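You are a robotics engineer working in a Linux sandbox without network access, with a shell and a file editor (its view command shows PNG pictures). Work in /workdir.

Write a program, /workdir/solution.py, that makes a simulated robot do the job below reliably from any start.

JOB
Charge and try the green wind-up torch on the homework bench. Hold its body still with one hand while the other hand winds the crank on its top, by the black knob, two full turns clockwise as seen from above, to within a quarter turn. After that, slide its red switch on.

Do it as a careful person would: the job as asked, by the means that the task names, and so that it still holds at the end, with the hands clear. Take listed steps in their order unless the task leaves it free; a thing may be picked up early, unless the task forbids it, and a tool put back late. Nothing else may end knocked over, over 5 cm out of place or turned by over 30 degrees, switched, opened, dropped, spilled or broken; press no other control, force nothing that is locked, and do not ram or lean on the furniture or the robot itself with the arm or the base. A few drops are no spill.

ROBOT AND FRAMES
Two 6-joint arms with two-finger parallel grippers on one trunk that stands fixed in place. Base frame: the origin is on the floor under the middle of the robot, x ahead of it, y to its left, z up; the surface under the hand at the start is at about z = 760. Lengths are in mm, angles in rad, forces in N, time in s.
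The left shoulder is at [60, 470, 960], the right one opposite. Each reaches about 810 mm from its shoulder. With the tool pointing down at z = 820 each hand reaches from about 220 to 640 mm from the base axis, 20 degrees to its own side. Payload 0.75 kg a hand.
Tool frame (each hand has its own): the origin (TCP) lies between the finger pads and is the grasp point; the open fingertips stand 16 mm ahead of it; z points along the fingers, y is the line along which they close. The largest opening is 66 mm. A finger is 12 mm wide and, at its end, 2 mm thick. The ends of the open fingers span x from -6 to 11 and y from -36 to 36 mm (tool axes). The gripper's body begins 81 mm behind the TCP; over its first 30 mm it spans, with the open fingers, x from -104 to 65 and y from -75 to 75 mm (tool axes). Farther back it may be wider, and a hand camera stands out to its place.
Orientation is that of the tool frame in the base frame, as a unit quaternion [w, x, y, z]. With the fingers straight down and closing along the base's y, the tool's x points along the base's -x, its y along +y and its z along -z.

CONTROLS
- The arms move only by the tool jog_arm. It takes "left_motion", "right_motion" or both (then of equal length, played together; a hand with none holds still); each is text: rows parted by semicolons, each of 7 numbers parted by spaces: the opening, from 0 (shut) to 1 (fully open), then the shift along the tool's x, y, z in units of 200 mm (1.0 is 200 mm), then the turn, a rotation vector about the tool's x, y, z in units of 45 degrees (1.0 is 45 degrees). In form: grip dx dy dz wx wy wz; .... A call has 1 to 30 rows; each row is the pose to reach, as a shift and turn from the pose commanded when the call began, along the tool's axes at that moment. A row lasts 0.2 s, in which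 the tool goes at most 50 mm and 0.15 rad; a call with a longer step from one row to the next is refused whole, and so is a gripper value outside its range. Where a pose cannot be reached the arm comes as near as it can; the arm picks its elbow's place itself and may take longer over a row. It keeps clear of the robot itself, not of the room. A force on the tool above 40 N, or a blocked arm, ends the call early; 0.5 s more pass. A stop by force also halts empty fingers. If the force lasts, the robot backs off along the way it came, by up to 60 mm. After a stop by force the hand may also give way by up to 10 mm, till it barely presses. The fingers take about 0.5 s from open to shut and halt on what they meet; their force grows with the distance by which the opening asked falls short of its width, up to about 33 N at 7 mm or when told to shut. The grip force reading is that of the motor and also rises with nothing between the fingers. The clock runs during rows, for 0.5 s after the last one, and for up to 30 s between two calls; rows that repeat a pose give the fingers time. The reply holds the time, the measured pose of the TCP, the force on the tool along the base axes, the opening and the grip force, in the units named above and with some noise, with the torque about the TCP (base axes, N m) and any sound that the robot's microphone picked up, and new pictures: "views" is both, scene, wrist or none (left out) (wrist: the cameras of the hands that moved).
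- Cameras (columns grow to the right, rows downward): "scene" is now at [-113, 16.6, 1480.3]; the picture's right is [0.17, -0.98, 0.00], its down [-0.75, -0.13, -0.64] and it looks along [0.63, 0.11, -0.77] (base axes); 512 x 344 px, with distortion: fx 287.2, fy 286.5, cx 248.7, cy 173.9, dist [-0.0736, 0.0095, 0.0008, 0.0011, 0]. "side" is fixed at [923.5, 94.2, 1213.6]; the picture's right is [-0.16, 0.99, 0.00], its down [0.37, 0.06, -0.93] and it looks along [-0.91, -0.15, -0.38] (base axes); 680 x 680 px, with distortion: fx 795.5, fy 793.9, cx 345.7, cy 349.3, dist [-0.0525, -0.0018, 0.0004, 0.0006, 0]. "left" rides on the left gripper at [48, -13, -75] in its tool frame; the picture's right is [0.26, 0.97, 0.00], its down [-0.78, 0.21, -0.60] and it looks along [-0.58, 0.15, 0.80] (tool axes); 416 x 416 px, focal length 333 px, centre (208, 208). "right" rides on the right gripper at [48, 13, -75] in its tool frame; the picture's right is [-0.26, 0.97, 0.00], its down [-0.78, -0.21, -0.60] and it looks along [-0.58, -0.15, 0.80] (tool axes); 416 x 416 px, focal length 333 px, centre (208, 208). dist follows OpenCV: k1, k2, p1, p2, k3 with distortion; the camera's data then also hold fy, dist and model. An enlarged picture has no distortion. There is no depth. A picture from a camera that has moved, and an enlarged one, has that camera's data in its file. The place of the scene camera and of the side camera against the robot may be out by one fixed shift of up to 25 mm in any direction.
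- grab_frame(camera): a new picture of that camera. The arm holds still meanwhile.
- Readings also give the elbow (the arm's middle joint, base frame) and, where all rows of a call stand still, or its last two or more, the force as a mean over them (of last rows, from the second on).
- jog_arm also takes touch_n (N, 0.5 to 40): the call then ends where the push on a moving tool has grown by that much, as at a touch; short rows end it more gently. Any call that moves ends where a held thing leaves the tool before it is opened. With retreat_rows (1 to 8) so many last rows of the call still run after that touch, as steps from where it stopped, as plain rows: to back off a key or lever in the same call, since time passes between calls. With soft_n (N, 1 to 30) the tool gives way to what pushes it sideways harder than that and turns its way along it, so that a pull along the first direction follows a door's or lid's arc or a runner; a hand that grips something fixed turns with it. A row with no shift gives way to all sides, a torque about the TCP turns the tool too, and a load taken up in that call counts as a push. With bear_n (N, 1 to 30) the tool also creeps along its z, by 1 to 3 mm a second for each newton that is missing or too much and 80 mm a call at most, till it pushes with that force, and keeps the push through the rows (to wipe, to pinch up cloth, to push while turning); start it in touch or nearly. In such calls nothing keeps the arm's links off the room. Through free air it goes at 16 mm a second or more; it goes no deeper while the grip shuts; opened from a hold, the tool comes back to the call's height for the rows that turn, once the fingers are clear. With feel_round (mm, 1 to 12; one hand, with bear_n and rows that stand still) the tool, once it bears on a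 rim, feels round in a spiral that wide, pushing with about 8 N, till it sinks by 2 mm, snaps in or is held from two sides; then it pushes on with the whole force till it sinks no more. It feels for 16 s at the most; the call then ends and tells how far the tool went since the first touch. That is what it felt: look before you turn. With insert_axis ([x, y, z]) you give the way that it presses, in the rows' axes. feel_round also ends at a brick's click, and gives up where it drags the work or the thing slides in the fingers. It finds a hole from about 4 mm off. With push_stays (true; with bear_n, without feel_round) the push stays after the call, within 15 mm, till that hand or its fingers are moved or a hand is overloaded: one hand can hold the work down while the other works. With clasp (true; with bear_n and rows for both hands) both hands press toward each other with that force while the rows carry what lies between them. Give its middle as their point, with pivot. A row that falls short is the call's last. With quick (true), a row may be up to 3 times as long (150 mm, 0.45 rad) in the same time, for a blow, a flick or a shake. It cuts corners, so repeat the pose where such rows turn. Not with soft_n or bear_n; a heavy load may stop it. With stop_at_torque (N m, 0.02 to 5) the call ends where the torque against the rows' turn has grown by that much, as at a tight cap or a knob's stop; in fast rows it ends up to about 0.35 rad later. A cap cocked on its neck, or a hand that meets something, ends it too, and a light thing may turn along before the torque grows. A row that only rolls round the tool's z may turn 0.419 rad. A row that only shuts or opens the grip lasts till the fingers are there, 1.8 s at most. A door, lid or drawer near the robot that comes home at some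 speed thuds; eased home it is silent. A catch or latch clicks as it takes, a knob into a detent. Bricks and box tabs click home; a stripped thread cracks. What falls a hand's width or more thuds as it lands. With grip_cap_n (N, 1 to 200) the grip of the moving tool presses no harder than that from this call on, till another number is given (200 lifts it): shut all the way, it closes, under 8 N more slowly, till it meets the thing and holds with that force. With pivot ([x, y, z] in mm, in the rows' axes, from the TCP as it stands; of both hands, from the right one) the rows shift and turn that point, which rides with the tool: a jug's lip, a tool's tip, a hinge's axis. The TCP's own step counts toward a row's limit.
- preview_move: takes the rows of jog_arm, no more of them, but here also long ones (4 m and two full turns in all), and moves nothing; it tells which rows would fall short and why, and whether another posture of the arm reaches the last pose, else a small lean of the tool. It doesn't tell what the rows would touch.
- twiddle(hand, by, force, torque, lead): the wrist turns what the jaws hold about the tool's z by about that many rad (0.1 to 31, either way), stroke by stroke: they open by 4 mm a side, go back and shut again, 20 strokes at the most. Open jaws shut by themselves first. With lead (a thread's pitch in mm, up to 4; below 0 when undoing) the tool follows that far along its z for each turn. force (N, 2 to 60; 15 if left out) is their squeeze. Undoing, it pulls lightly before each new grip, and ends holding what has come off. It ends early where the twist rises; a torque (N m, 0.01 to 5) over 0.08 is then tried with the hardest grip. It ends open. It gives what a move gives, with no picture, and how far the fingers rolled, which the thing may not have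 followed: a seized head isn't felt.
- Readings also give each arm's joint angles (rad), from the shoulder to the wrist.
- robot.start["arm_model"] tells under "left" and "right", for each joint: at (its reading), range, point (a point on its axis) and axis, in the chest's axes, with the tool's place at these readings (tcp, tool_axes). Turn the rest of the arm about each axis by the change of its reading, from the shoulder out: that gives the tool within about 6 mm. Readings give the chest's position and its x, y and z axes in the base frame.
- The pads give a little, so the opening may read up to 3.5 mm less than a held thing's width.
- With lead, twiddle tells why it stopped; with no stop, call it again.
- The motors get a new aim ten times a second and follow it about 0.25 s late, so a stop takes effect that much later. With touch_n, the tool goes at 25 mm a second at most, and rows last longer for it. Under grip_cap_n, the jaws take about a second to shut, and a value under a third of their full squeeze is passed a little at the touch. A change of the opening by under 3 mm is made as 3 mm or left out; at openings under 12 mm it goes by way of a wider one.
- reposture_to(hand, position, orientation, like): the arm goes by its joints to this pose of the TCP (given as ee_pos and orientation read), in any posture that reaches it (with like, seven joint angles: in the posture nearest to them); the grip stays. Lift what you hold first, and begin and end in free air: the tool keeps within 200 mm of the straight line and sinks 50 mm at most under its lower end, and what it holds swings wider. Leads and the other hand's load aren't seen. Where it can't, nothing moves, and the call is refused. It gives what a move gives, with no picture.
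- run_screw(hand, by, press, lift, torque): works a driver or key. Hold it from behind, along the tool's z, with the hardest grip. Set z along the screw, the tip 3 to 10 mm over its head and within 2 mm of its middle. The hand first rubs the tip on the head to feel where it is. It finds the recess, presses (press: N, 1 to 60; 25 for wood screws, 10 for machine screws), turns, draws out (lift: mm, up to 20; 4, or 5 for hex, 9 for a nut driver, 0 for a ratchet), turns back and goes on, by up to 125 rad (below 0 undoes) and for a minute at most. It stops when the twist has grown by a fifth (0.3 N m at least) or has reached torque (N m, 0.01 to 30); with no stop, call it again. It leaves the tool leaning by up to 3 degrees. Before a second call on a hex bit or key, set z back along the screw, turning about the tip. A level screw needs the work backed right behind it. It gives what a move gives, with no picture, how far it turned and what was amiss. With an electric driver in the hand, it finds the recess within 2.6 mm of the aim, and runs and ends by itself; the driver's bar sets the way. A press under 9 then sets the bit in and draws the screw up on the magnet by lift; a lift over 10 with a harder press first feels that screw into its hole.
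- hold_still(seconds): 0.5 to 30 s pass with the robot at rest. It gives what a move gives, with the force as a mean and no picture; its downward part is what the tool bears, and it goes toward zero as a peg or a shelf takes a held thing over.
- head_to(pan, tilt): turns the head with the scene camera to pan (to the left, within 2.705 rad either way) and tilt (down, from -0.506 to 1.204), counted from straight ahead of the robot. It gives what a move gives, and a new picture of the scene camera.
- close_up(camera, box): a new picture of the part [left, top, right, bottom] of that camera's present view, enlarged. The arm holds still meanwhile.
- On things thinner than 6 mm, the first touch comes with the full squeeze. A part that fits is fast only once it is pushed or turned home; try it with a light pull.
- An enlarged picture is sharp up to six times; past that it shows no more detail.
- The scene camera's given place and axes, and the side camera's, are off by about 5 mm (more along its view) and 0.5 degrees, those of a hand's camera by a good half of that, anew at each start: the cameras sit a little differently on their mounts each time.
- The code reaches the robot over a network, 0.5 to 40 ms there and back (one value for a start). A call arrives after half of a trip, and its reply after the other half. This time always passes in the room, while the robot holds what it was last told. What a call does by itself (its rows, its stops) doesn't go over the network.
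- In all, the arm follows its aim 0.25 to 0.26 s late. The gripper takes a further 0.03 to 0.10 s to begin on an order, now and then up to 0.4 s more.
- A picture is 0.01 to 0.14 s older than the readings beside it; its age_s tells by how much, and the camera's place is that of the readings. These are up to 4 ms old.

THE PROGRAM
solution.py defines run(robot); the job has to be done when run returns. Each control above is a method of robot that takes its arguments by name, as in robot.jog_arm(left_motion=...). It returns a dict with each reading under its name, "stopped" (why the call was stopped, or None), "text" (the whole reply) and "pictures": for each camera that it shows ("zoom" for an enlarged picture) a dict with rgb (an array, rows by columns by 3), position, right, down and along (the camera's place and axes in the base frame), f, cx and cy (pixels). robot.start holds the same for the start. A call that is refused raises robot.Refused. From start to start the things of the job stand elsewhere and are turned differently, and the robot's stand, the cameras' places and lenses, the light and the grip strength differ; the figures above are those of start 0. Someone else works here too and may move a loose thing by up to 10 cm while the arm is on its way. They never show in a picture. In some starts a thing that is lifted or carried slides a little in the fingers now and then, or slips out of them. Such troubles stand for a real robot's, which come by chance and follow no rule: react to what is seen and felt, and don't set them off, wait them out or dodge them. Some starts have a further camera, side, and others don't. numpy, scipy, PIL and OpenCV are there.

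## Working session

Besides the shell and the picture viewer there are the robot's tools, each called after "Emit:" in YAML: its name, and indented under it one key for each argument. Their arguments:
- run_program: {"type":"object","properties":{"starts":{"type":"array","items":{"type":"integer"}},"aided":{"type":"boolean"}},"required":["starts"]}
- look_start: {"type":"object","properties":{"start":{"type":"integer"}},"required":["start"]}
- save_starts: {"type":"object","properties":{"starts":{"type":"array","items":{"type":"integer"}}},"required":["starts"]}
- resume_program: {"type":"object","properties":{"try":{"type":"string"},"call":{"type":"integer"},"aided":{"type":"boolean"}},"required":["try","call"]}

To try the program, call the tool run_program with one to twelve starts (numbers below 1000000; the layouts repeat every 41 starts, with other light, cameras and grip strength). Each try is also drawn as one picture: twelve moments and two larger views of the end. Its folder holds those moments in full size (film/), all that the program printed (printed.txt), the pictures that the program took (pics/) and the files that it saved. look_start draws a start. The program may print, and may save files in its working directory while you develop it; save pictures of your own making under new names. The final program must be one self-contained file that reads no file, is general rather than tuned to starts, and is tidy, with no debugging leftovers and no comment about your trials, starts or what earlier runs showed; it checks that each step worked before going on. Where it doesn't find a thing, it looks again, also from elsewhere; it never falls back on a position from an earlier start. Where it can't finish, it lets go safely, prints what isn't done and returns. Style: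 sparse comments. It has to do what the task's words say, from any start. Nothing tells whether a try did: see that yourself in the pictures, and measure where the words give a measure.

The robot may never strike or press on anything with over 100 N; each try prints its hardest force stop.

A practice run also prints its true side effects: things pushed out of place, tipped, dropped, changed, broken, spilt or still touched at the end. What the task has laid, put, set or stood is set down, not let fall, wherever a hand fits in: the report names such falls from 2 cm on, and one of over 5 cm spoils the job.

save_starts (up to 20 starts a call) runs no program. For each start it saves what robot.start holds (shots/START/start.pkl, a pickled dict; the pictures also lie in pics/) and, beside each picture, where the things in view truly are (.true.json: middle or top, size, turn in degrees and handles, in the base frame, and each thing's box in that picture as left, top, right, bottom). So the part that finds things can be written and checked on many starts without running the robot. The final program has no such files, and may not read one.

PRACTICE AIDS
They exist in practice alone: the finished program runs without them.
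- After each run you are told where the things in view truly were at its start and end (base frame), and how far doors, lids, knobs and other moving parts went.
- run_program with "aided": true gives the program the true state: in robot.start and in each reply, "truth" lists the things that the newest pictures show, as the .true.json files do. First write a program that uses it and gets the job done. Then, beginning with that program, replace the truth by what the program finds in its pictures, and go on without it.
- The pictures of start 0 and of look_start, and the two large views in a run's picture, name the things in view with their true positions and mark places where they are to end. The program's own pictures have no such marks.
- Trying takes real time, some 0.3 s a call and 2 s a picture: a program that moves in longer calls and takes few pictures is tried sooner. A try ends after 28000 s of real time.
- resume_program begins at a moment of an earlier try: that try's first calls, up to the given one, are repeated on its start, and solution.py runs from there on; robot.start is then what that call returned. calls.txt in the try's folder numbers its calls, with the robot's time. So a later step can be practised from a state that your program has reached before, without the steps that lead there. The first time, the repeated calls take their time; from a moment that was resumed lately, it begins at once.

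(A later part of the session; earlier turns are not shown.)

```bash
cd /workdir && ls -la . src dev && wc -l src/*.py && cat src/10_geometry.py src/25_plan.py
```

```text
.:
total 96
drwxr-xr-x  8 agent agent  4096 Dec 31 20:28 .
drwxr-xr-x 22 root  root   4096 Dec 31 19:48 ..
drwxr-xr-x  2 agent agent  4096 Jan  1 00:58 dev
drwxr-xr-x  2 agent agent  4096 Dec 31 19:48 pics
drwxr-xr-x 59 agent agent  4096 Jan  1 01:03 runs
drwxr-xr-x 43 agent agent  4096 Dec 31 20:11 shots
-rw-r--r--  1 agent agent 64810 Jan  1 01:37 solution.py
drwxr-xr-x  2 agent agent  4096 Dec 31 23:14 src
drwxr-xr-x  3 agent agent  4096 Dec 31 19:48 start0

dev:
total 3428
drwxr-xr-x 2 agent agent    4096 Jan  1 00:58 .
drwxr-xr-x 8 agent agent    4096 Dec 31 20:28 ..
-rw-r--r-- 1 agent agent     382 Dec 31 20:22 a1.py
-rw-r--r-- 1 agent agent    3342 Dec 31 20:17 base.py
-rw-r--r-- 1 agent agent    2096 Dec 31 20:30 camoff.npy
-rw-r--r-- 1 agent agent    1041 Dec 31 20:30 col.py
-rw-r--r-- 1 agent agent    1361 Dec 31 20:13 e1.py
-rw-r--r-- 1 agent agent    1442 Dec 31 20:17 e2.py
-rw-r--r-- 1 agent agent    1178 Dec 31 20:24 e3.py
-rw-r--r-- 1 agent agent    2567 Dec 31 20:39 e4.py
-rw-r--r-- 1 agent agent    1045 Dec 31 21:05 e5.py
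-rw-r--r-- 1 agent agent    2439 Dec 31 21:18 e6.py
-rw-r--r-- 1 agent agent     791 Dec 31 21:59 e7.py
-rw-r--r-- 1 agent agent     460 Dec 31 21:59 ev.py
-rw-r--r-- 1 agent agent     473 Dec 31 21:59 ev2.py
-rw-r--r-- 1 agent agent    1222 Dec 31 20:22 feas.py
-rw-r--r-- 1 agent agent    1358 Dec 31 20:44 feas2.py
-rw-r--r-- 1 agent agent    1232 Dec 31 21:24 feas3.py
-rw-r--r-- 1 agent agent    3703 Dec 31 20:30 fitfinger.py
-rw-r--r-- 1 agent agent    6060 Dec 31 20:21 fitmodel.py
-rw-r--r-- 1 agent agent     632 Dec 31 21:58 fr.py
-rw-r--r-- 1 agent agent    4954 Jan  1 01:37 hooks.py
-rw-r--r-- 1 agent agent     856 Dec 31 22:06 jo.py
-rw-r--r-- 1 agent agent    1139 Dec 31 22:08 jo2.py
-rw-r--r-- 1 agent agent    1124 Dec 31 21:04 k1.py
-rw-r--r-- 1 agent agent     851 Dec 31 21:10 k2.py
-rw-r--r-- 1 agent agent     976 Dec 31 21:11 k3.py
-rw-r--r-- 1 agent agent    1041 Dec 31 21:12 k4.py
-rw-r--r-- 1 agent agent     797 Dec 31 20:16 kin0.py
-rw-r--r-- 1 agent agent 2436448 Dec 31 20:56 m.png
-rw-r--r-- 1 agent agent  886904 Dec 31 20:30 m2.png
-rw-r--r-- 1 agent agent      88 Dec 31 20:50 mk.sh
-rw-r--r-- 1 agent agent     703 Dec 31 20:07 mont.py
-rw-r--r-- 1 agent agent    1073 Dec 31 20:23 rect.py
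-rw-r--r-- 1 agent agent    1146 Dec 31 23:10 reg.py
-rw-r--r-- 1 agent agent    1468 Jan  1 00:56 sum.py
-rw-r--r-- 1 agent agent    1419 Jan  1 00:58 t5.py
-rw-r--r-- 1 agent agent    2005 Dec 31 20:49 tp.py
-rw-r--r-- 1 agent agent     442 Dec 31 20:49 tp2.py
-rw-r--r-- 1 agent agent    1746 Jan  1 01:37 tp3.py
-rw-r--r-- 1 agent agent    1628 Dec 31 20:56 tv.py
-rw-r--r-- 1 agent agent    1365 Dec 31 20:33 tv2.py
-rw-r--r-- 1 agent agent     795 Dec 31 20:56 tv3.py
-rw-r--r-- 1 agent agent     791 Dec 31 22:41 why.py
-rw-r--r-- 1 agent agent    1040 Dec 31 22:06 z.py

src:
total 76
drwxr-xr-x 2 agent agent  4096 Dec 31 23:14 .
drwxr-xr-x 8 agent agent  4096 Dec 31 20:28 ..
-rw-r--r-- 1 agent agent  7773 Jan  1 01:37 10_geometry.py
-rw-r--r-- 1 agent agent 16406 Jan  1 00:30 20_vision.py
-rw-r--r-- 1 agent agent 10409 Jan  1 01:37 25_plan.py
-rw-r--r-- 1 agent agent 10167 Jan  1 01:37 30_arms.py
-rw-r--r-- 1 agent agent 15101 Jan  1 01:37 40_job.py
  207 src/10_geometry.py
  313 src/20_vision.py
  202 src/25_plan.py
  218 src/30_arms.py
  330 src/40_job.py
 1270 total
"""Wind the torch's crank two turns clockwise while holding its body, then slide its switch on.

Lengths are in mm, angles in rad. Poses are 4 x 4 matrices. The torch's frame lies on the bench
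under its middle, with x from the lens to the crank end.
"""
import itertools

import cv2
import numpy as np
from scipy.spatial import ConvexHull
from scipy.spatial.transform import Rotation

BENCH = 760.0
HANDS = {"left": -1, "right": 1}
OTHER = {"left": "right", "right": "left"}
rad = np.radians


class Unfinished(Exception):
    """The job cannot be carried on."""


class Setback(Exception):
    """A step has failed in a way that letting go and starting afresh may mend."""


# ---------------------------------------------------------------- poses

def turn(x=0.0, y=0.0, z=0.0):
    return Rotation.from_rotvec([x, y, z]).as_matrix()


def rotvec(matrix):
    return Rotation.from_matrix(matrix[:3, :3]).as_rotvec()


def pose(rotation=np.eye(3), position=(0, 0, 0)):
    result = np.eye(4)
    result[:3, :3], result[:3, 3] = rotation, position
    return result


def raised(frame, height):
    return pose(position=(0, 0, height)) @ frame


def apply(frame, points):
    return np.asarray(points) @ np.swapaxes(frame[..., :3, :3], -1, -2) + frame[..., None, :3, 3]


def lying(x, y, yaw):
    """The frame, or a stack of frames, of something flat on the bench."""
    frame = np.tile(np.eye(4), np.broadcast(x, y, yaw).shape + (1, 1))
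    frame[..., 0, 0] = frame[..., 1, 1] = np.cos(yaw)
    frame[..., 0, 1], frame[..., 1, 0] = -np.sin(yaw), np.sin(yaw)
    frame[..., 0, 3], frame[..., 1, 3], frame[..., 2, 3] = x, y, BENCH
    return frame


def heading(frame):
    return np.arctan2(frame[..., 1, 0], frame[..., 0, 0])


def levelled(frame):
    return lying(frame[0, 3], frame[1, 3], heading(frame))


def wrap(angle):
    return (angle + np.pi) % (2 * np.pi) - np.pi


def apart(a, b):
    return np.linalg.norm(a[:3, 3] - b[:3, 3]), np.linalg.norm(rotvec(a[:3, :3].T @ b[:3, :3]))


def steps_needed(a, b, step, angle):
    return max(1, int(np.ceil(max(np.array(apart(a, b)) / [step, angle]))))


def line(a, b, count):
    """Evenly spaced poses after a, up to b."""
    way, spin = b[:3, 3] - a[:3, 3], rotvec(a[:3, :3].T @ b[:3, :3])
    return [pose(a[:3, :3] @ turn(*(spin * s)), a[:3, 3] + way * s) for s in np.arange(1, count + 1) / count]


# ---------------------------------------------------------------- arm kinematics

SHOULDER = np.array([60.0, -470.0, 960.0])
UPPER_ARM, ELBOW_BEND, FOREARM, WRIST = 305.85, 0.196, 300.0, 199.7


def forward(hand, q):
    swing = turn(z=q[0])
    forearm = swing @ turn(y=q[1] + q[2])
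    tool = forearm @ turn(z=q[3]) @ turn(y=q[4]) @ turn(z=q[5])
    elbow = SHOULDER * [1, HANDS[hand], 1] + UPPER_ARM * (swing @ turn(y=q[1] + ELBOW_BEND))[:, 2]
    return pose(tool, elbow + FOREARM * forearm[:, 2] + WRIST * tool[:, 2])


def inverse(hand, tool):
    """Joint angles for a pose or a stack of poses, elbow up and wrist bent down."""
    tool = np.asarray(tool)
    x, y, z = np.moveaxis(tool[..., :3, 3] - WRIST * tool[..., :3, 2] - SHOULDER * [1, HANDS[hand], 1], -1, 0)
    swing, chord, span = np.arctan2(y, x), np.arctan2(np.hypot(x, y), z), np.sqrt(x * x + y * y + z * z)
    upper = chord - np.arccos(np.clip((UPPER_ARM**2 + span**2 - FOREARM**2) / (2 * UPPER_ARM * span), -1, 1))
    lower = chord + np.arccos(np.clip((FOREARM**2 + span**2 - UPPER_ARM**2) / (2 * FOREARM * span), -1, 1))
    along = np.stack([np.cos(swing) * np.sin(lower), np.sin(swing) * np.sin(lower), np.cos(lower)], -1)
    across = np.stack([-np.sin(swing), np.cos(swing), 0 * swing], -1)
    m = np.stack([np.cross(across, along), across, along], -2) @ tool[..., :3, :3]
    return np.stack([swing, upper - ELBOW_BEND, lower - upper + ELBOW_BEND, np.arctan2(m[..., 1, 2], m[..., 0, 2]),
                     np.arccos(np.clip(m[..., 2, 2], -1, 1)), np.arctan2(m[..., 2, 1], -m[..., 2, 0])], -1)


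def jacobian(hand, q, point):
    """The way (m/rad) that each joint moves a point given in the tool's frame."""
    moves = np.array([apply(forward(hand, q + step), point)[0] for step in 0.001 * np.eye(6)])
    return (moves - apply(forward(hand, q), point)).T


def joint_room(q):
    """Roughly the angle left before a joint's end, the stretched arm or the straight wrist."""
    q = np.moveaxis(q, -1, 0)
    return np.min([1.7 - abs(q[0]), 1.17 - q[1], 0.4 * (q[2] - 0.55), 2.9 - q[2], 0.7 * (2.95 - abs(q[3])),
                   0.7 * (q[4] - 0.15), 2.12 - q[4], 0.7 * (2.95 - abs(q[5]))], 0)


# ---------------------------------------------------------------- shapes

def ball(count):
    k = np.arange(count) + 0.5
    z = 1 - 2 * k / count
    return np.c_[np.sqrt(1 - z * z) * np.cos(2.4 * k), np.sqrt(1 - z * z) * np.sin(2.4 * k), z]


def corners(*spans):
    return np.array(list(itertools.product(*spans)), float)


def rounded_box(centre, half, radius, count):
    """Surface points, each with its normal."""
    normals = ball(count)
    return np.stack([centre + np.sign(normals) * (np.array(half) - radius) + radius * normals, normals])


def cylinder(radius, low, high, rounding):
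    normals = ball(600)
    outward = normals * [1, 1, 0] / np.linalg.norm(normals[:, :2], axis=1, keepdims=True)
    heights = np.where(normals[:, 2:] > 0, high - rounding, low + rounding)
    return np.stack([outward * (radius - rounding) + heights * [0, 0, 1] + rounding * normals, normals])


def moved(frame, shape):
    return np.stack([apply(frame, shape[0]), shape[1] @ frame[:3, :3].T])


BODY_WIDTH, BODY_TOP = 55.0, 45.0
PIVOT, THROW, KNOB_WIDTH, KNOB_TOP = np.array([38.5, 0.0, 0.0]), 35.0, 16.0, 88.0
SWITCH, SWITCH_HALF, SWITCH_TRAVEL = np.array([-43.8, -4.0, 50.7]), (4.0, 6.9, 5.9), 14.0
SHAPES = {"body": rounded_box((8.5, 0, 22.5), (74.9, 27.3, 22.4), 12.0, 1500),
          "head": moved(pose(turn(y=np.pi / 2), (0, 0, 22.5)), cylinder(21.1, -83.7, -64.0, 1.0)),
          "switch": rounded_box(SWITCH, SWITCH_HALF, 2.0, 300),
          "knob": moved(pose(position=(THROW, 0, 0)), cylinder(KNOB_WIDTH / 2, 60.0, KNOB_TOP, 1.0)),
          "lever": rounded_box((16, 0, 57), (22, 5.5, 2), 0.5, 60),
          "hub": cylinder(8.0, 55.0, 59.0, 0.5)}


def knob_at(crank):
    return PIVOT + THROW * np.array([np.cos(crank), np.sin(crank), 0])


def part_frame(name, crank, slide):
    if name in ("knob", "lever", "hub"):
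        return pose(turn(z=crank), PIVOT)
    return pose(position=(slide * (name == "switch"), 0, 0))


def torch_parts(frame, crank, slide):
    return {name: moved(frame @ part_frame(name, crank, slide), shape) for name, shape in SHAPES.items()}


PAD = np.array([4.0, 0.0, 10.0])
HAND_BLOCKS = [corners((-30, 30), (-77, 77), (-106, -81)), corners((-35, 35), (-35, 35), (-230, -100)),
               corners((45, 65), (-23, 23), (-92, -70)),
               np.array([[x, y, z] for x, z in ((-104, -108), (-93, -92), (-30, -110), (-61, -142)) for y in (-23, 23)])]


def finger(side, gap):
    outline = np.array([[-0.9, -0.4, 15.5], [8.9, -0.4, 15.5], [-0.9, 1.1, 15.5], [8.9, 1.1, 15.5],
                        [-20.9, 5.0, -40.5], [24.0, 5.0, -40.5], [-17.0, 28.4, -40.5], [19.2, 28.4, -40.5]])
    return (outline + [0, gap / 2, 0]) * [1, side, 1]


def finger_root(side, gap):
    return (corners((-24, 28), (5, 27), (-81, -40)) + [0, gap / 2, 0]) * [1, side, 1]


def hand_parts(gap):
    return [part(side, gap) for part in (finger, finger_root) for side in (-1, 1)] + HAND_BLOCKS


def grip_pose(point, pointing, tilt, pad=PAD):
    """Tool pose with the pads at the point, the fingers tilted towards a direction and the camera above them."""
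    rotation = turn(z=pointing) @ turn(y=np.pi - tilt) @ turn(z=np.pi)
    return pose(rotation, np.asarray(point) - rotation @ pad)



# ---------------------------------------------------------------- where and how to take the torch

HOVER, LOW_HOVER = 100.0, 38.0
FRONT_GRIP = grip_pose((-36, 0, 22), 0, rad(40))
REAR_GRIP = grip_pose((62, 0, 22), np.pi, rad(40))
KNOB_PAD = PAD - [1.5, 0, 1.3]
SWITCH_FACE = SWITCH[0] - SWITCH_HALF[0]


def knob_grip(crank, yaw=0.0):
    return grip_pose(knob_at(crank) + [0, 0, 76], np.pi + yaw, rad(40), KNOB_PAD)


def thumb(travel, height=0.0):
    """Shut fingers with their leading edge at the switch and their lowest corner at a height over the body."""
    tip = SWITCH_FACE + travel, SWITCH[1], BODY_TOP + height + 4
    return grip_pose(tip, 0, rad(25), np.array([8.9, 0, 15.5]))


def above(grip, height):
    """A pose over a grip on the body; at the crank end it lies back, behind the crank."""
    x = apply(grip, PAD)[0, 0]
    return pose(position=((74 - x) * (x > 30), 0, height)) @ grip


def vantage(grip):
    """A pose above a grip from which the hand's camera sees the torch between the fingers."""
    sight = grip[:3, :3] @ [44, 0, -85]
    back = sight[:2] * min(HOVER / sight[2], 110 / np.linalg.norm(sight[:2]))
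    return pose(position=(*back, HOVER)) @ grip


def reach_room(hand, frames, poses):
    """The least joint room over some poses on the torch, going on from the first, for each place of the torch."""
    angles = inverse(hand, frames[:, None] @ np.array(poses))
    return joint_room(angles[:, :1] + wrap(angles - angles[:, :1])).min(1)


def front_hand(frame):
    return "right" if heading(frame) > 0 else "left"


def comfort(frames, wound):
    """How well the arms can do what is left of the job, for each place of the torch."""
    def rooms(front, rear):
        knob = [np.max([reach_room(rear, frames, [knob_grip(crank), knob_grip(crank, yaw)]) for yaw in rad([-20, 20])], 0)
                for crank in rad(np.arange(0, 360, 45))]
        winding = [reach_room(front, frames, [FRONT_GRIP, vantage(FRONT_GRIP)]),
                   reach_room(rear, frames, [vantage(REAR_GRIP)])] + knob
        switching = [reach_room(rear, frames, [REAR_GRIP, vantage(REAR_GRIP)]),
                     reach_room(front, frames, [vantage(FRONT_GRIP), thumb(-8), thumb(SWITCH_TRAVEL + 4)])]
        return np.min(winding, 0), np.min(switching, 0)

    room = np.where(heading(frames) > 0, rooms("right", "left"), rooms("left", "right"))
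    winding, switching = np.minimum(room, 0.24) + 2 * np.minimum(room - 0.15, 0)
    # A place that serves only for winding costs one more carry.
    return switching if wound else np.clip(switching, winding - 0.15, winding)


YAWS = rad([15, 45, 60, 70, 80, 90, 100, 110, 120, 135, 165])
PLACES = lying(*corners(range(330, 531, 10), range(-180, 181, 15), np.r_[YAWS, -YAWS]).T)
COMFORT = {wound: comfort(PLACES, wound) for wound in (False, True)}
LEAST_COMFORT = -0.25


def plan_stroke(hand, torch, crank, most):
    """Hand poses for a long stroke that the arm has room for. The knob doesn't spin, so the hand turns with it."""
    strokes = []
    for length in np.unique(np.minimum(rad([20, 30, 40, 50, 60]), most)):
        for first in np.arange(length - rad(35), rad(35.1), rad(5)):
            poses = [knob_grip(crank - gone, first - gone) for gone in np.linspace(0, length, 7)]
            room = reach_room(hand, torch[None], poses)[0]
            strokes.append((length + 8 * min(room, 0.18) + room - 0.1 * abs(first - length / 2), poses))
    return max(strokes, key=lambda stroke: stroke[0])[1]


def crank_under(grip):
    """The crank angle that brings the knob to a hand's pads."""
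    x, y, _ = apply(grip, KNOB_PAD)[0] - PIVOT
    return np.arctan2(y, x)


def misses_crank(grip, crank, margin=7.0):
    """Whether the open hand can come down to a grip without meeting the crank."""
    parts = torch_parts(np.eye(4), crank, 0)
    dots = np.vstack([parts["knob"][0, ::10], parts["hub"][0, ::20], parts["lever"][0]])
    way = [grip, above(grip, 2 * LOW_HOVER)] + line(grip, above(grip, LOW_HOVER), 4)
    local = apply(np.linalg.inv(way), dots).reshape(-1, 3)
    faces = [ConvexHull(part).equations for part in hand_parts(66)]
    return all((local @ f[:, :3].T + f[:, 3]).max(1).min() > margin for f in faces)


def carrying_grips(crank):
    grips = [grip_pose((x, 0, 22), pointing, rad(tilt)) for x in (-42, -30, -15, 0, 43, 50, 60)
             for pointing in (0, np.pi) for tilt in (*range(-40, 41, 10), 45)]
    return [grip for grip in grips if misses_crank(grip, crank)]


class Bench:
    """A plan of the bench top from the scene camera: distances to its edge, to paper and to standing things."""
    CELL = 5.0
    SLAB = 22.0  # The slab's front face looks like so much more of its top.

    def __init__(self, view, sighting):
        self.origin = np.array([100.0, -900.0])
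        x, y = np.meshgrid(np.arange(170) * self.CELL, np.arange(360) * self.CELL)
        pixels = view.project(np.stack([x + self.origin[0], y + self.origin[1], np.full(x.shape, BENCH)], -1))
        parts = torch_parts(sighting.frame, sighting.crank, 0).values()
        own = view.sample(pixels, np.any([view.region(shape[0], 4) for shape in parts], 0)) > 0
        colours = view.sample(pixels)
        wood, light = is_wood(colours), colours.sum(-1)
        usual = np.median(light[wood])
        nearby = (self.distance(own) < 220) | (np.hypot(x + self.origin[0] - 450, y + self.origin[1]) < 420)
        lit = self.patches((wood & nearby & (light > 0.8 * usual)) | own, 7)
        top = self.filled([np.vstack([c for c in lit if cv2.contourArea(c) > 300])], x.shape)
        white = (colours.min(-1) > 0.3 * usual) & (colours[..., 2] > 0.8 * colours[..., 0])
        paper = self.filled([c for c in self.patches(white, 1) if cv2.contourArea(c) > 120], x.shape)
        self.to_edge = self.distance(~top) - self.distance(top) - self.SLAB
        self.to_paper = self.distance(paper)
        flat = wood | own | white | (light > 1.1 * usual) | (self.to_paper < 8)
        self.to_things = self.distance(~flat & (self.to_edge > 0))

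    @staticmethod
    def patches(mask, least):
        mask = cv2.morphologyEx(mask.astype(np.uint8), cv2.MORPH_OPEN, np.ones((least, least), np.uint8))
        return cv2.findContours(mask, cv2.RETR_EXTERNAL, cv2.CHAIN_APPROX_SIMPLE)[0]

    @staticmethod
    def filled(contours, shape):
        mask = np.zeros(shape, np.uint8)
        for contour in contours:
            cv2.fillConvexPoly(mask, cv2.convexHull(contour), 1)
        return mask > 0

    def distance(self, mask):
        return self.CELL * np.minimum(cv2.distanceTransform((~mask).astype(np.uint8), cv2.DIST_L2, 5), 200)

    def lack(self, plan, frames, points, wanted):
        """By how much the worst of some points falls short of a wanted distance, for each frame."""
        cells = np.round((apply(frames, points)[..., :2] - self.origin) / self.CELL).astype(int)
        i, j = np.moveaxis(np.clip(cells, 0, np.array(plan.shape[::-1]) - 1), -1, 0)
        return np.maximum(wanted - plan[j, i], 0).max(-1)

    def hazard(self, frames):
        """The cost of the torch lying at these places."""
        axis = corners(np.linspace(-60, 60, 5), (0,), (0,))
        return (0.002 * self.lack(self.to_edge, frames, np.zeros((1, 3)), 85)
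                + 0.02 * self.lack(self.to_edge, frames, np.zeros((1, 3)), 62)
                + 0.005 * self.lack(self.to_edge, frames, axis, 25)
                + 0.01 * self.lack(self.to_things, frames, axis, 50))

    def crowding(self, frames, grips):
        """The cost of the hand's low parts coming near standing things or the robot's deck."""
        parts = hand_parts(66)
        dots = np.vstack([(part[:, None] + part[None]).reshape(-1, 3) / 2 for part in parts])
        dots = np.unique(np.round(np.vstack([apply(grip, dots) for grip in grips]) / 15), axis=0) * 15
        dots = dots[dots[:, 2] < 100]
        deck = np.maximum(205 - apply(frames, dots)[..., 0], 0).max(-1)
        return 0.004 * self.lack(self.to_things, frames, dots, 30) + 0.01 * deck

    def drawback(self, frames):
        """The cost of working on the torch at these places."""
        on_paper = self.lack(self.to_paper, frames, corners(np.linspace(-70, 70, 5), (0,), (0,)), 45)
        return self.hazard(frames) + 0.002 * on_paper + self.crowding(frames, [FRONT_GRIP, REAR_GRIP])


def way_between(start, goals, shares):
    """Frames on the straight way from the start to a goal, or to each of a stack of goals."""
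    x, y = (start[k, 3] + (goals[..., k, 3, None] - start[k, 3]) * shares for k in (0, 1))
    return lying(x, y, heading(start) + wrap(heading(goals) - heading(start))[..., None] * shares)


def plan_carry(bench, torch, wound, choices):
    """The best of some (hand, grip) choices with its goal, as (score, hand, grip, goal), or None.

    A goal is a good place for the job or, failing that, one where the torch can be gripped anew.
    """
    fitness = COMFORT[wound] - bench.drawback(PLACES)
    upright = [grip_pose((0, 0, 22), pointing, 0) for pointing in (0, np.pi)]
    regrip = np.max([reach_room(hand, PLACES, [grip]) for hand in HANDS for grip in upright], 0)
    worth = np.maximum(fitness, fitness.max() - 0.18 + np.minimum(regrip - 0.25, 0) - bench.hazard(PLACES))
    goals, worth = PLACES[worth > fitness.max() - 0.3], worth[worth > fitness.max() - 0.3]
    ways = way_between(torch, goals, np.linspace(0, 1, 7))
    worth -= bench.hazard(ways).mean(1) + 0.0001 * np.linalg.norm(goals[:, :3, 3] - torch[:3, 3], axis=1)
    worth -= 0.02 * abs(wrap(heading(goals) - heading(torch)))
    best = None
    for hand, grip in choices:
        most = min(reach_room(hand, torch[None], [grip, above(grip, HOVER), vantage(grip)])[0], 0.25)
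        if most < 0.01:
            continue
        angles = inverse(hand, ways @ grip)
        room = np.minimum(joint_room(angles).min(1), reach_room(hand, goals, [raised(grip, HOVER)]))
        usable = (room > 0.005) & (abs(np.diff(angles, axis=1)).max((1, 2)) < 1.5)
        awkward = 0.25 * ((apply(grip, PAD)[0, 0] - 5) / 50) ** 4 + 0.15 * max(-grip[2, 0], 0)
        score = np.where(usable, worth + np.minimum(room, most) - awkward, -np.inf)
        picks = np.argsort(-score)[:60]
        score = score[picks] - bench.crowding(ways[picks], [grip]).max(1)
        if score.max() > (best[0] if best else -np.inf):
            best = score.max(), hand, grip, goals[picks[score.argmax()]]
    return best
```

```bash
cd /workdir && cat src/30_arms.py
```

```text
# ---------------------------------------------------------------- arms

# Joint reading minus command while a joint turns up (first row) or down; refined as the arm moves.
LAG = np.array([[-3, -12, -9, -4, -2, -8], [3, 32, 10, 4, 9, 8]]) / 1000
LAG_RANGE = np.array([10, 22, 16, 16, 16, 16]) / 1000
STIFFNESS = np.array([180, 190, 245, 100, 100, 50])  # N m/rad
DOWN = np.array([0.0, 0.0, -1.0])


class Rig:
    """The robot with its newest readings."""

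    def __init__(self, robot):
        self.robot, self.reading = robot, robot.start
        self.arms = {hand: Arm(self, hand) for hand in HANDS}

    def send(self, paths):
        """Command poses as they are, for one arm or both together; False if the robot stopped short."""
        legs = [list(zip([arm.aim] + aims, aims)) for arm, aims in paths.items()]
        counts = np.max([[steps_needed(a, b, 45, 0.14) for a, b in leg] for leg in legs], 0)
        poses = [[p for (a, b), count in zip(leg, counts) for p in line(a, b, count)] for leg in legs]
        for first in range(0, counts.sum(), 30):
            batch = {arm: aims[first:first + 30] for arm, aims in zip(paths, poses)}
            self.reading = self.robot.jog_arm(**{arm.hand + "_motion": arm.rows(aims) for arm, aims in batch.items()})
            for arm, aims in batch.items():
                arm.aim = aims[-1]
            if self.reading["stopped"]:
                # A stop sets the commands of both arms to where they are.
                for arm in self.arms.values():
                    arm.aim, arm.pushing = arm.read(), np.zeros(6)
            if self.reading["stopped"] or "out of reach" in self.reading["text"]:
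                return False
        return True

    def view(self, picture, camera):
        """A picture with its camera where it really is and the hands blanked out."""
        view = View(picture)
        if camera in self.arms:
            arm = self.arms[camera]
            view.camera = arm.tool() @ pose(position=arm.mount) @ np.linalg.inv(arm.read()) @ view.camera
        for hand, arm in self.arms.items():
            parts = hand_parts(arm.gap())
            for points in parts[:4] if hand == camera else parts:
                view.hide(apply(arm.tool(), points), 0.8 if hand == camera else 4)
        return view

    def picture(self, camera):
        return self.robot.grab_frame(camera=camera)["pictures"][camera]

    def scene(self, pan, tilt):
        self.reading = self.robot.head_to(pan=pan, tilt=tilt)
        return self.view(self.reading["pictures"]["scene"], "scene")

    def zoom(self, scene, place):
        half = np.array([60, 40])
        middle = np.clip(scene.project(place), half, np.array(scene.hidden.shape[::-1]) - half)
        box = [int(value) for value in np.r_[middle - half, middle + half]]
        return self.view(self.robot.close_up(camera="scene", box=box)["pictures"]["zoom"], "scene")


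class Arm:
    """One arm. The poses that it takes and gives are where the fingers really are, as far as is known."""

    def __init__(self, rig, hand):
        self.rig, self.hand = rig, hand
        self.aim, self.opening = self.read(), 1.0
        self.lag, self.way = LAG.copy(), np.zeros(6)
        self.pushing, self.stance, self.spot = np.zeros(6), None, None
        self.mount = np.zeros(3)
        self.forget()

    # ---- where the hand is

    def forget(self):
        self.bias, self.twist, self.offset = np.zeros(6), np.eye(3), np.zeros(3)

    def read(self):
        w, x, y, z = self.rig.reading[self.hand + "_orientation"]
        return pose(Rotation.from_quat([x, y, z, w]).as_matrix(), self.rig.reading[self.hand + "_ee_pos"])

    def gap(self):
        return self.rig.reading[self.hand + "_finger_gap"]

    def joints(self):
        return inverse(self.hand, self.read())

    def tool(self):
        model = forward(self.hand, self.joints() + self.bias)
        return pose(self.twist @ model[:3, :3], model[:3, 3] + self.offset)

    def joints_for(self, tool):
        return inverse(self.hand, pose(self.twist.T @ tool[:3, :3], tool[:3, 3] - self.offset)) - self.bias

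    def correct(self, tool):
        """Note where the hand really is."""
        model = forward(self.hand, self.joints() + self.bias)
        self.twist, self.offset = tool[:3, :3] @ model[:3, :3].T, tool[:3, 3] - model[:3, 3]

    def calibrate(self, samples):
        """Find the errors of the joint readings from pairs of readings and real poses."""
        def misfit(values):
            models = [forward(self.hand, angles + rad(values[:6])) for angles, _ in samples]
            return np.ravel([np.r_[model[:3, 3] + values[6:] - real[:3, 3], 60 * rotvec(model @ np.linalg.inv(real))]
                             for model, (_, real) in zip(models, samples)])

        tool = self.tool()
        self.bias = rad(solve(misfit, np.zeros(9), 0, np.array([3] + [1.5] * 5 + [50] * 3), 1.5)[0][:6])
        self.correct(tool)

    # ---- commands

    def rows(self, aims):
        steps = np.linalg.inv(self.aim) @ np.array(aims)
        rows = [np.r_[self.opening, step[:3, 3] / 200, rotvec(step) / rad(45)] for step in steps]
        return "; ".join(" ".join(f"{value:.5f}" for value in row) for row in rows)

    def lead(self, angles, force, point=PAD):
        """How far the joints' commands must lie ahead to exert a force at a point given in the tool's frame."""
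        return force @ jacobian(self.hand, angles, point) / STIFFNESS

    def commands(self, path, leads):
        """The poses to command for a path of joint angles, each joint led by its friction and its load."""
        now, command = self.joints(), inverse(self.hand, self.aim) - self.pushing
        self.way, aims = np.zeros(6), []
        for angles, self.pushing in zip(path, leads):
            moving = abs(angles - now) > 0.0015
            self.way = np.where(moving, np.sign(angles - now), self.way)
            now = np.where(moving, angles, now)
            command = np.where(self.way == 0, command, angles - np.where(self.way > 0, *self.lag))
            aims.append(forward(self.hand, command + self.pushing))
        return aims

    def slack(self):
        """The pose to command for staying here with every joint midway in its friction."""
        self.stance, self.spot, self.pushing = self.joints() - self.lag.mean(0), self.read()[:3, 3], np.zeros(6)
        return forward(self.hand, self.stance)

    def brace(self, down, force=np.zeros(3), point=PAD):
        """The pose to command for staying where the arm went slack, bearing down and exerting a further force."""
        drift = (self.read()[:3, 3] - self.spot) * [1, 1, 0]
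        back = -drift * 1.5 / max(1, np.linalg.norm(drift) / 4)
        self.pushing = self.lead(self.stance, down * DOWN + back) + self.lead(self.stance, force, point)
        return forward(self.hand, self.stance + self.pushing)

    # ---- moves

    def drive(self, path, learn=True):
        """Follow joint angles; in free air, learn the friction from how the joints trail."""
        done = self.rig.send({self: self.commands(path, np.zeros((len(path), 6)))})
        if done and learn:
            trailing = np.clip(self.joints() - inverse(self.hand, self.aim), LAG - LAG_RANGE, LAG + LAG_RANGE)
            self.lag = np.where([self.way > 0, self.way < 0], trailing, self.lag)
        return done

    def limber(self):
        """Sway every joint both ways, in free air, to learn its friction and where its command lies."""
        middle, trailing = self.joints(), []
        sway = np.array([0.015, -0.03, 0.04, 0.03, -0.03, -0.03])
        for angles in (middle + sway, middle):
            if not self.drive([angles] * 2, learn=False):
                return
            trailing.append(self.joints() - inverse(self.hand, self.aim))
        measured = np.where([sway > 0, sway < 0], *trailing)
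        shift = (measured - LAG).mean(0)
        excess = shift - np.clip(shift, -LAG_RANGE / 2, LAG_RANGE / 2)
        self.aim = forward(self.hand, inverse(self.hand, self.aim) + excess)
        self.lag = np.clip(measured - excess, LAG - LAG_RANGE, LAG + LAG_RANGE)

    def swing(self, target):
        """Go to a pose joint by joint, through free air."""
        start, end = self.joints(), self.joints_for(target)
        count = int(np.ceil(max(abs(end - start) * [14, 14, 14, 9, 9, 9]))) + 3
        shares = (1 - np.cos(np.pi * np.arange(1, count + 1) / count)) / 2
        return self.drive([start + (end - start) * share for share in shares], learn=False)

    def move(self, target, step=12.0, learn=True):
        path = line(self.tool(), target, steps_needed(self.tool(), target, step, step / 200))
        return self.drive([self.joints_for(p) for p in path], learn)

    def settle(self, target, tolerance=1.5):
        """Take up what friction left over; gives the distance that remains."""
        for _ in range(3):
            distance, angle = apart(self.tool(), target)
            if distance < tolerance and angle < 0.02 or not self.drive([self.joints_for(target)] * 2):
                break
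        return apart(self.tool(), target)[0]

    def lift(self, target):
        """Take a load up to a pose; gives how much higher the hand has to aim for its weight."""
        sag = 0.0
        for _ in range(5):
            done = self.move(raised(target, sag), 6, learn=False)
            lacking = target[2, 3] - self.tool()[2, 3]
            if lacking < 4:
                break
            sag = min(sag + lacking * done, 25)
        return sag

    def grip(self, gap):
        self.opening = gap / 66
        self.rig.send({self: [self.aim] * 3})
        return self.gap()

    def rise(self, height):
        """Go straight up until the fingers are about so high over the bench."""
        for _ in range(2):
            lacking = BENCH + height - self.tool()[2, 3]
            if lacking > 8:
                self.move(raised(self.tool(), lacking), 15)

    def park(self):
        place = pose(turn(y=np.pi), (300, -380 * HANDS[self.hand], 1080))
        for _ in range(2):
            if apart(self.tool(), place)[0] > 70:
                self.rise(130)
                self.swing(place)
```

```bash
cd /workdir && cat src/40_job.py
```

```text
# ---------------------------------------------------------------- the job

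ANY_YAW, SAME_YAW = rad(np.arange(0, 360, 10)), rad(np.arange(-20, 21, 10))
HEAD_POSES = [(0.0, 0.85), (-0.5, 0.8), (0.5, 0.8), (0.0, 0.6), (0.0, 1.05), (-1.0, 0.85), (1.0, 0.85)]
# How far off the torch may be in height, tilt, crank angle and switch travel, at a first look and at later ones.
FIRST_LOOK, NEAR_LOOK, HELD_LOOK = (8, 3, 8, 0.5), (3, 1, 4, 0.5), (10, 3, 4, 0.5)
CRANK_LOOK, SWITCH_LOOK = (3, 1, 40, 0.5), (4, 2, 4, 8)
WINDING, WINDING_SLACK, STROKE = rad(732), rad(8), rad(60)
ABOVE_KNOB, TRIAL_LIFT, CARRY_LIFT = 40.0, 33.0, 18.0
HOLD_DOWN, CRANK_FORCE, SWITCH_FORCES = 20.0, 20.0, (9.0, 18.0, 27.0)


class Job:
    def __init__(self, robot):
        self.rig = Rig(robot)
        self.arms = self.rig.arms
        self.bench = self.torch = self.crank = self.crank_goal = None
        self.slide, self.wound = 0.0, False
        self.holder = self.held = None

    def left_to_do(self):
        return "the switch is not on" if self.wound else "the crank is not wound two turns and the switch is not on"

    def do(self):
        self.find_cameras()
        for attempts_left in range(5, -1, -1):
            try:
                if not self.wound:
                    self.wind(self.take_hold())
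                return self.switch_on(self.take_hold())
            except Setback:
                if not attempts_left:
                    raise

    # ---- looking

    def find_cameras(self):
        for hand, arm in self.arms.items():
            offset = mount_offset(View(self.rig.robot.start["pictures"][hand]), arm.read(), arm.gap())
            arm.park()
            if offset is None:
                offset = mount_offset(View(self.rig.picture(hand)), arm.read(), arm.gap())
            if offset is not None:
                arm.mount = offset

    def note_crank(self, angle):
        self.crank = angle if self.crank is None else self.crank + wrap(angle - self.crank)

    def survey(self):
        """Find the torch and map the bench with the head camera, the hands out of the way."""
        self.let_go()
        for arm in self.arms.values():
            arm.forget()
        for pan, tilt in HEAD_POSES:
            scene = self.rig.scene(pan, tilt)
            for place in green_places(scene)[:3]:
                guess = Sighting(lying(*place[:2], 0), 0, self.slide)
                seen = search(self.rig.zoom(scene, place), guess, 45, ANY_YAW, (1, 0.3, 180, 8))
                if seen and seen.shows("switch", 3, 0.2):
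                    self.torch, self.bench = levelled(seen.frame), Bench(scene, seen)
                    self.note_crank(seen.crank)
                    self.slide = np.clip(seen.slide, 0, SWITCH_TRAVEL) if self.wound else 0.0
                    return
        raise Unfinished("the torch is not in sight")

    def sight(self, arm, reach=12, slack=NEAR_LOOK):
        """Look for the torch with a hand's camera, and bring the hand's and the torch's place into agreement."""
        view = self.rig.view(self.rig.picture(arm.hand), arm.hand)
        seen = search(view, Sighting(self.torch, self.crank, self.slide), reach + 20, SAME_YAW, slack)
        if seen is None or apart(levelled(seen.frame), self.torch)[0] > reach:
            return None
        if self.holder is None:
            self.torch = levelled(seen.frame)
        arm.correct(self.torch @ np.linalg.inv(seen.frame) @ arm.tool())
        if seen.shows_crank():
            self.note_crank(seen.crank)
        return seen

    def inspect(self, arm, grip):
        """Bring a hand over a grip and find the torch from there, or else from a little higher."""
        arm.rise(110)
        arm.swing(self.torch @ vantage(grip))
        arm.limber()
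        seen = self.sight(arm, 45, FIRST_LOOK)
        if seen is None and self.holder is not None:
            arm.move(self.torch @ raised(vantage(grip), 30))
            seen = self.sight(arm, 45, FIRST_LOOK)
        return seen

    # ---- gripping

    def grasp(self, arm, grip):
        """Lower the open hand and grip the body; False if the torch is no longer there or something is in the way."""
        for hover in (above(grip, 80), above(grip, LOW_HOVER)):
            arm.move(self.torch @ hover)
            if not self.sight(arm):
                break
            arm.settle(self.torch @ hover, 3)
        else:
            if arm.move(self.torch @ grip, 8) and arm.settle(self.torch @ grip, 2) < 6:
                arm.grip(0)
                if self.has_body(arm):
                    return True
        self.release(arm)
        return False

    @staticmethod
    def has_body(arm):
        return abs(arm.gap() - BODY_WIDTH + 1) < 4

    def hold_down(self, arm):
        self.holder = arm
        self.sight(arm)
        self.rig.send({arm: [arm.slack(), arm.brace(HOLD_DOWN / 2), arm.brace(HOLD_DOWN)]})
        self.held = np.linalg.inv(arm.tool()) @ self.torch

    def follow_holder(self):
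        if not self.has_body(self.holder):
            raise Setback("the torch slipped from the holding hand")
        self.torch = levelled(self.holder.tool() @ self.held)

    def release(self, arm):
        if arm.opening < 1:
            on_body = self.has_body(arm)
            self.rig.send({arm: [arm.slack()]})
            arm.grip(66)
            if on_body:
                arm.move(self.torch @ above(self.on_torch(arm), LOW_HOVER), 8)
        if self.holder is arm:
            self.holder = None
        arm.rise(110)

    def let_go(self):
        for arm in sorted(self.arms.values(), key=lambda arm: arm is self.holder):
            self.release(arm)
            arm.park()

    def sinking(self, arm, grip):
        """How far the lifted torch has sunk in the fingers, if the picture shows that."""
        expected = arm.tool() @ np.linalg.inv(grip)
        view = self.rig.view(self.rig.picture(arm.hand), arm.hand)
        seen = search(view, Sighting(expected, self.crank, self.slide), 20, SAME_YAW, HELD_LOOK)
        return max(((expected - seen.frame) @ grip)[2, 3], 0) if seen else 0

    def carry(self, arm, goal):
        """Lift the gripped torch, move it low over the bench to a goal and set it down; sooner if it slides."""
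        self.sight(arm)
        grip = self.on_torch(arm)
        sag = arm.lift(self.torch @ raised(grip, TRIAL_LIFT))
        arrived, stops = False, 0
        for _ in range(30):
            sunk = self.sinking(arm, grip)
            self.torch = levelled(arm.tool() @ np.linalg.inv(grip))
            if arrived or stops > 4 or sunk > 8 or not self.has_body(arm):
                break
            count = steps_needed(self.torch, goal, 12, 0.06) * (1 + (stops > 0))
            leg = way_between(self.torch, goal, np.arange(1, min(count, 9) + 1) / count)
            done = arm.drive([arm.joints_for(frame @ raised(grip, CARRY_LIFT + sag)) for frame in leg], learn=False)
            arrived, stops = done and count == len(leg), stops + (not done)
        for _ in range(2):
            if not self.has_body(arm) or arm.move(self.torch @ raised(grip, sunk - 4), 5, learn=False):
                break
        self.release(arm)

    def choose_grip(self, leeway):
        """The hand and grip to use now, and where to carry the torch first if the hands lack room where it lies."""
        fitness, here = COMFORT[self.wound] - self.bench.drawback(PLACES), comfort(self.torch[None], self.wound)[0]
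        if here > LEAST_COMFORT and here - self.bench.drawback(self.torch[None])[0] > fitness.max() - leeway:
            front = front_hand(self.torch)
            return (OTHER[front], REAR_GRIP, None) if self.wound else (front, FRONT_GRIP, None)
        if COMFORT[self.wound][fitness.argmax()] < LEAST_COMFORT:
            raise Unfinished("the bench has no free place that both hands reach")
        plan = plan_carry(self.bench, self.torch, self.wound, itertools.product(HANDS, carrying_grips(self.crank)))
        if plan is None:
            raise Unfinished("the torch lies out of reach")
        return plan[1:]

    def take_hold(self):
        """Have one hand hold the body down, at a place where the other can do the next step; gives that other arm."""
        found = None
        for attempt in range(10):
            surveyed = not found
            if surveyed:
                self.survey()
            hand, grip, goal = self.choose_grip((0.2 if self.wound else 0.07) + 0.02 * attempt)
            arm, other, expected = self.arms[hand], self.arms[OTHER[hand]], self.torch
            other.park()
            found = self.inspect(arm, grip)
            if found and surveyed:
                # The hand's camera places the torch better than the head's; the map shifts with it.
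                self.bench.origin += self.torch[:2, 3] - expected[:2, 3]
                if goal is not None:
                    goal = (plan_carry(self.bench, self.torch, self.wound, [(hand, grip)]) or [goal])[-1]
            found = found and self.grasp(arm, grip)
            if found and goal is None:
                self.hold_down(arm)
                return other
            if found:
                self.carry(arm, goal)
        raise Unfinished("the torch could not be taken hold of")

    # ---- working on the held torch

    def labour(self, arm, poses, forces):
        """Drive a hand against expected forces, all in the torch's frame, while the holder takes up the reaction."""
        poses, forces = self.torch @ np.array(poses), np.array(forces) @ self.torch[:3, :3].T
        path = [arm.joints_for(p) for p in poses]
        spots = apply(np.linalg.inv(self.holder.tool()) @ poses, PAD)[:, 0]
        done = self.rig.send({arm: arm.commands(path, [arm.lead(q, force) for q, force in zip(path, forces)]),
                              self.holder: [self.holder.brace(HOLD_DOWN, -f, spot) for f, spot in zip(forces, spots)]})
        self.follow_holder()
        return done

    def ease(self, arm):
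        self.rig.send({arm: [arm.slack()], self.holder: [self.holder.brace(HOLD_DOWN)]})
        self.follow_holder()

    def on_torch(self, arm):
        return np.linalg.inv(self.torch) @ arm.tool()

    def rehearse(self, arm):
        """Calibrate the arm by pictures from both ends of two strokes, made in the air above the crank."""
        samples = []
        for crank in (self.crank - np.pi, self.crank):
            poses = plan_stroke(arm.hand, self.torch, crank, STROKE)
            for grip in (poses[-1], poses[0]):
                arm.move(self.torch @ raised(grip, ABOVE_KNOB + 5), 20)
                if self.sight(arm, 20):
                    samples.append((arm.joints(), arm.tool()))
        if len(samples) > 2:
            arm.calibrate(samples)

    def find_knob(self, arm, height):
        """Turn the open hand for the next stroke, around the knob or above it, and see where the crank stands."""
        arm.move(self.torch @ raised(plan_stroke(arm.hand, self.torch, self.crank, STROKE)[0], height), 25)
        seen = self.sight(arm, 15, CRANK_LOOK)
        return seen and seen.shows_crank()

    def stroke(self, arm, around, force):
        """Grip the knob and wind it on with a force; gives how far the hand fell short, or None if it missed the knob."""
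        poses = plan_stroke(arm.hand, self.torch, self.crank, self.crank - self.crank_goal)
        if not around:
            arm.move(self.torch @ raised(poses[0], ABOVE_KNOB), 20)
            arm.settle(self.torch @ raised(poses[0], ABOVE_KNOB), 3)
        arm.move(self.torch @ poses[0], 25 if around else 8)
        if arm.settle(self.torch @ poses[0], 2) > 5:
            return None
        self.ease(arm)
        short = None
        if abs(arm.grip(0) - KNOB_WIDTH + 1) < 3:
            angles = np.array([crank_under(p) for p in poses[1:]])
            self.labour(arm, poses[1:], force * np.c_[np.sin(angles), -np.cos(angles), 0 * angles])
            self.note_crank(crank_under(self.on_torch(arm)))
            short = THROW * wrap(self.crank - angles[-1])
            self.ease(arm)
        arm.grip(50)
        return short

    def wind(self, arm):
        if not self.inspect(arm, raised(REAR_GRIP, 20)):
            raise Setback("the winding hand's camera does not find the torch")
        self.rehearse(arm)
        force, around, reached, idle = 4.0, False, np.inf, 0
        while idle < 8:
            short, idle = None, idle + 1
            if self.find_knob(arm, 3 if around else ABOVE_KNOB + 5 * idle):
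                if self.crank_goal is None:
                    self.crank_goal = self.crank - WINDING
                if self.crank < self.crank_goal + WINDING_SLACK:
                    self.wound = True
                    return
                if self.crank < reached - rad(5):
                    reached, idle = self.crank, 0
                short = self.stroke(arm, around, force)
            around = short is not None
            if around:
                force = np.clip(force + 0.35 * np.clip(short, -8, 8), 0, CRANK_FORCE)
            else:
                arm.rise(KNOB_TOP + 35)
        raise Setback("the crank does not go round")

    def push_switch(self, arm, most):
        """Push the switch along, harder only while it doesn't give, up to its end or a greatest force."""
        force, travel = 0.0, -np.inf
        for _ in range(20):
            before, travel = travel, self.on_torch(arm)[0, 3] - thumb(0)[0, 3]
            if travel - before < 2:
                if force >= most or before > SWITCH_TRAVEL - 0.5:
                    break
                force += 3
            if travel > SWITCH_TRAVEL + 5:
                break
            poses = [thumb(travel + step) for step in (2.5, 5)]
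            if not self.labour(arm, poses, [(force, 0, 0)] * 2):
                break
        self.ease(arm)

    def switch_on(self, arm):
        if not self.inspect(arm, FRONT_GRIP):
            raise Setback("the pushing hand's camera does not find the torch")
        start = thumb(-8)
        for most in SWITCH_FORCES + (None,):
            arm.move(self.torch @ raised(start, 50))
            seen = self.sight(arm, 20, SWITCH_LOOK)
            if not (seen and seen.shows("switch", 8, 0.4)):
                raise Setback("the switch is not in sight")
            self.slide = np.clip(seen.slide, 0, SWITCH_TRAVEL)
            if self.slide > SWITCH_TRAVEL - 1:
                return
            if most is None:
                raise Setback("the switch does not slide")
            arm.grip(3)
            arm.move(self.torch @ raised(start, 20), 8)
            arm.settle(self.torch @ raised(start, 20), 2)
            arm.move(self.torch @ start, 4, learn=False)
            self.push_switch(arm, most)
            arm.move(self.torch @ raised(start, 30), 8)
            arm.grip(66)


def run(robot):
    job = Job(robot)
    try:
        job.do()
    except (Unfinished, Setback, robot.Refused) as reason:
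        print(f"Not done: {job.left_to_do()} ({reason}).")
    try:
        job.let_go()
    except robot.Refused as reason:
        print(f"Not done: the hands are not clear ({reason}).")
```

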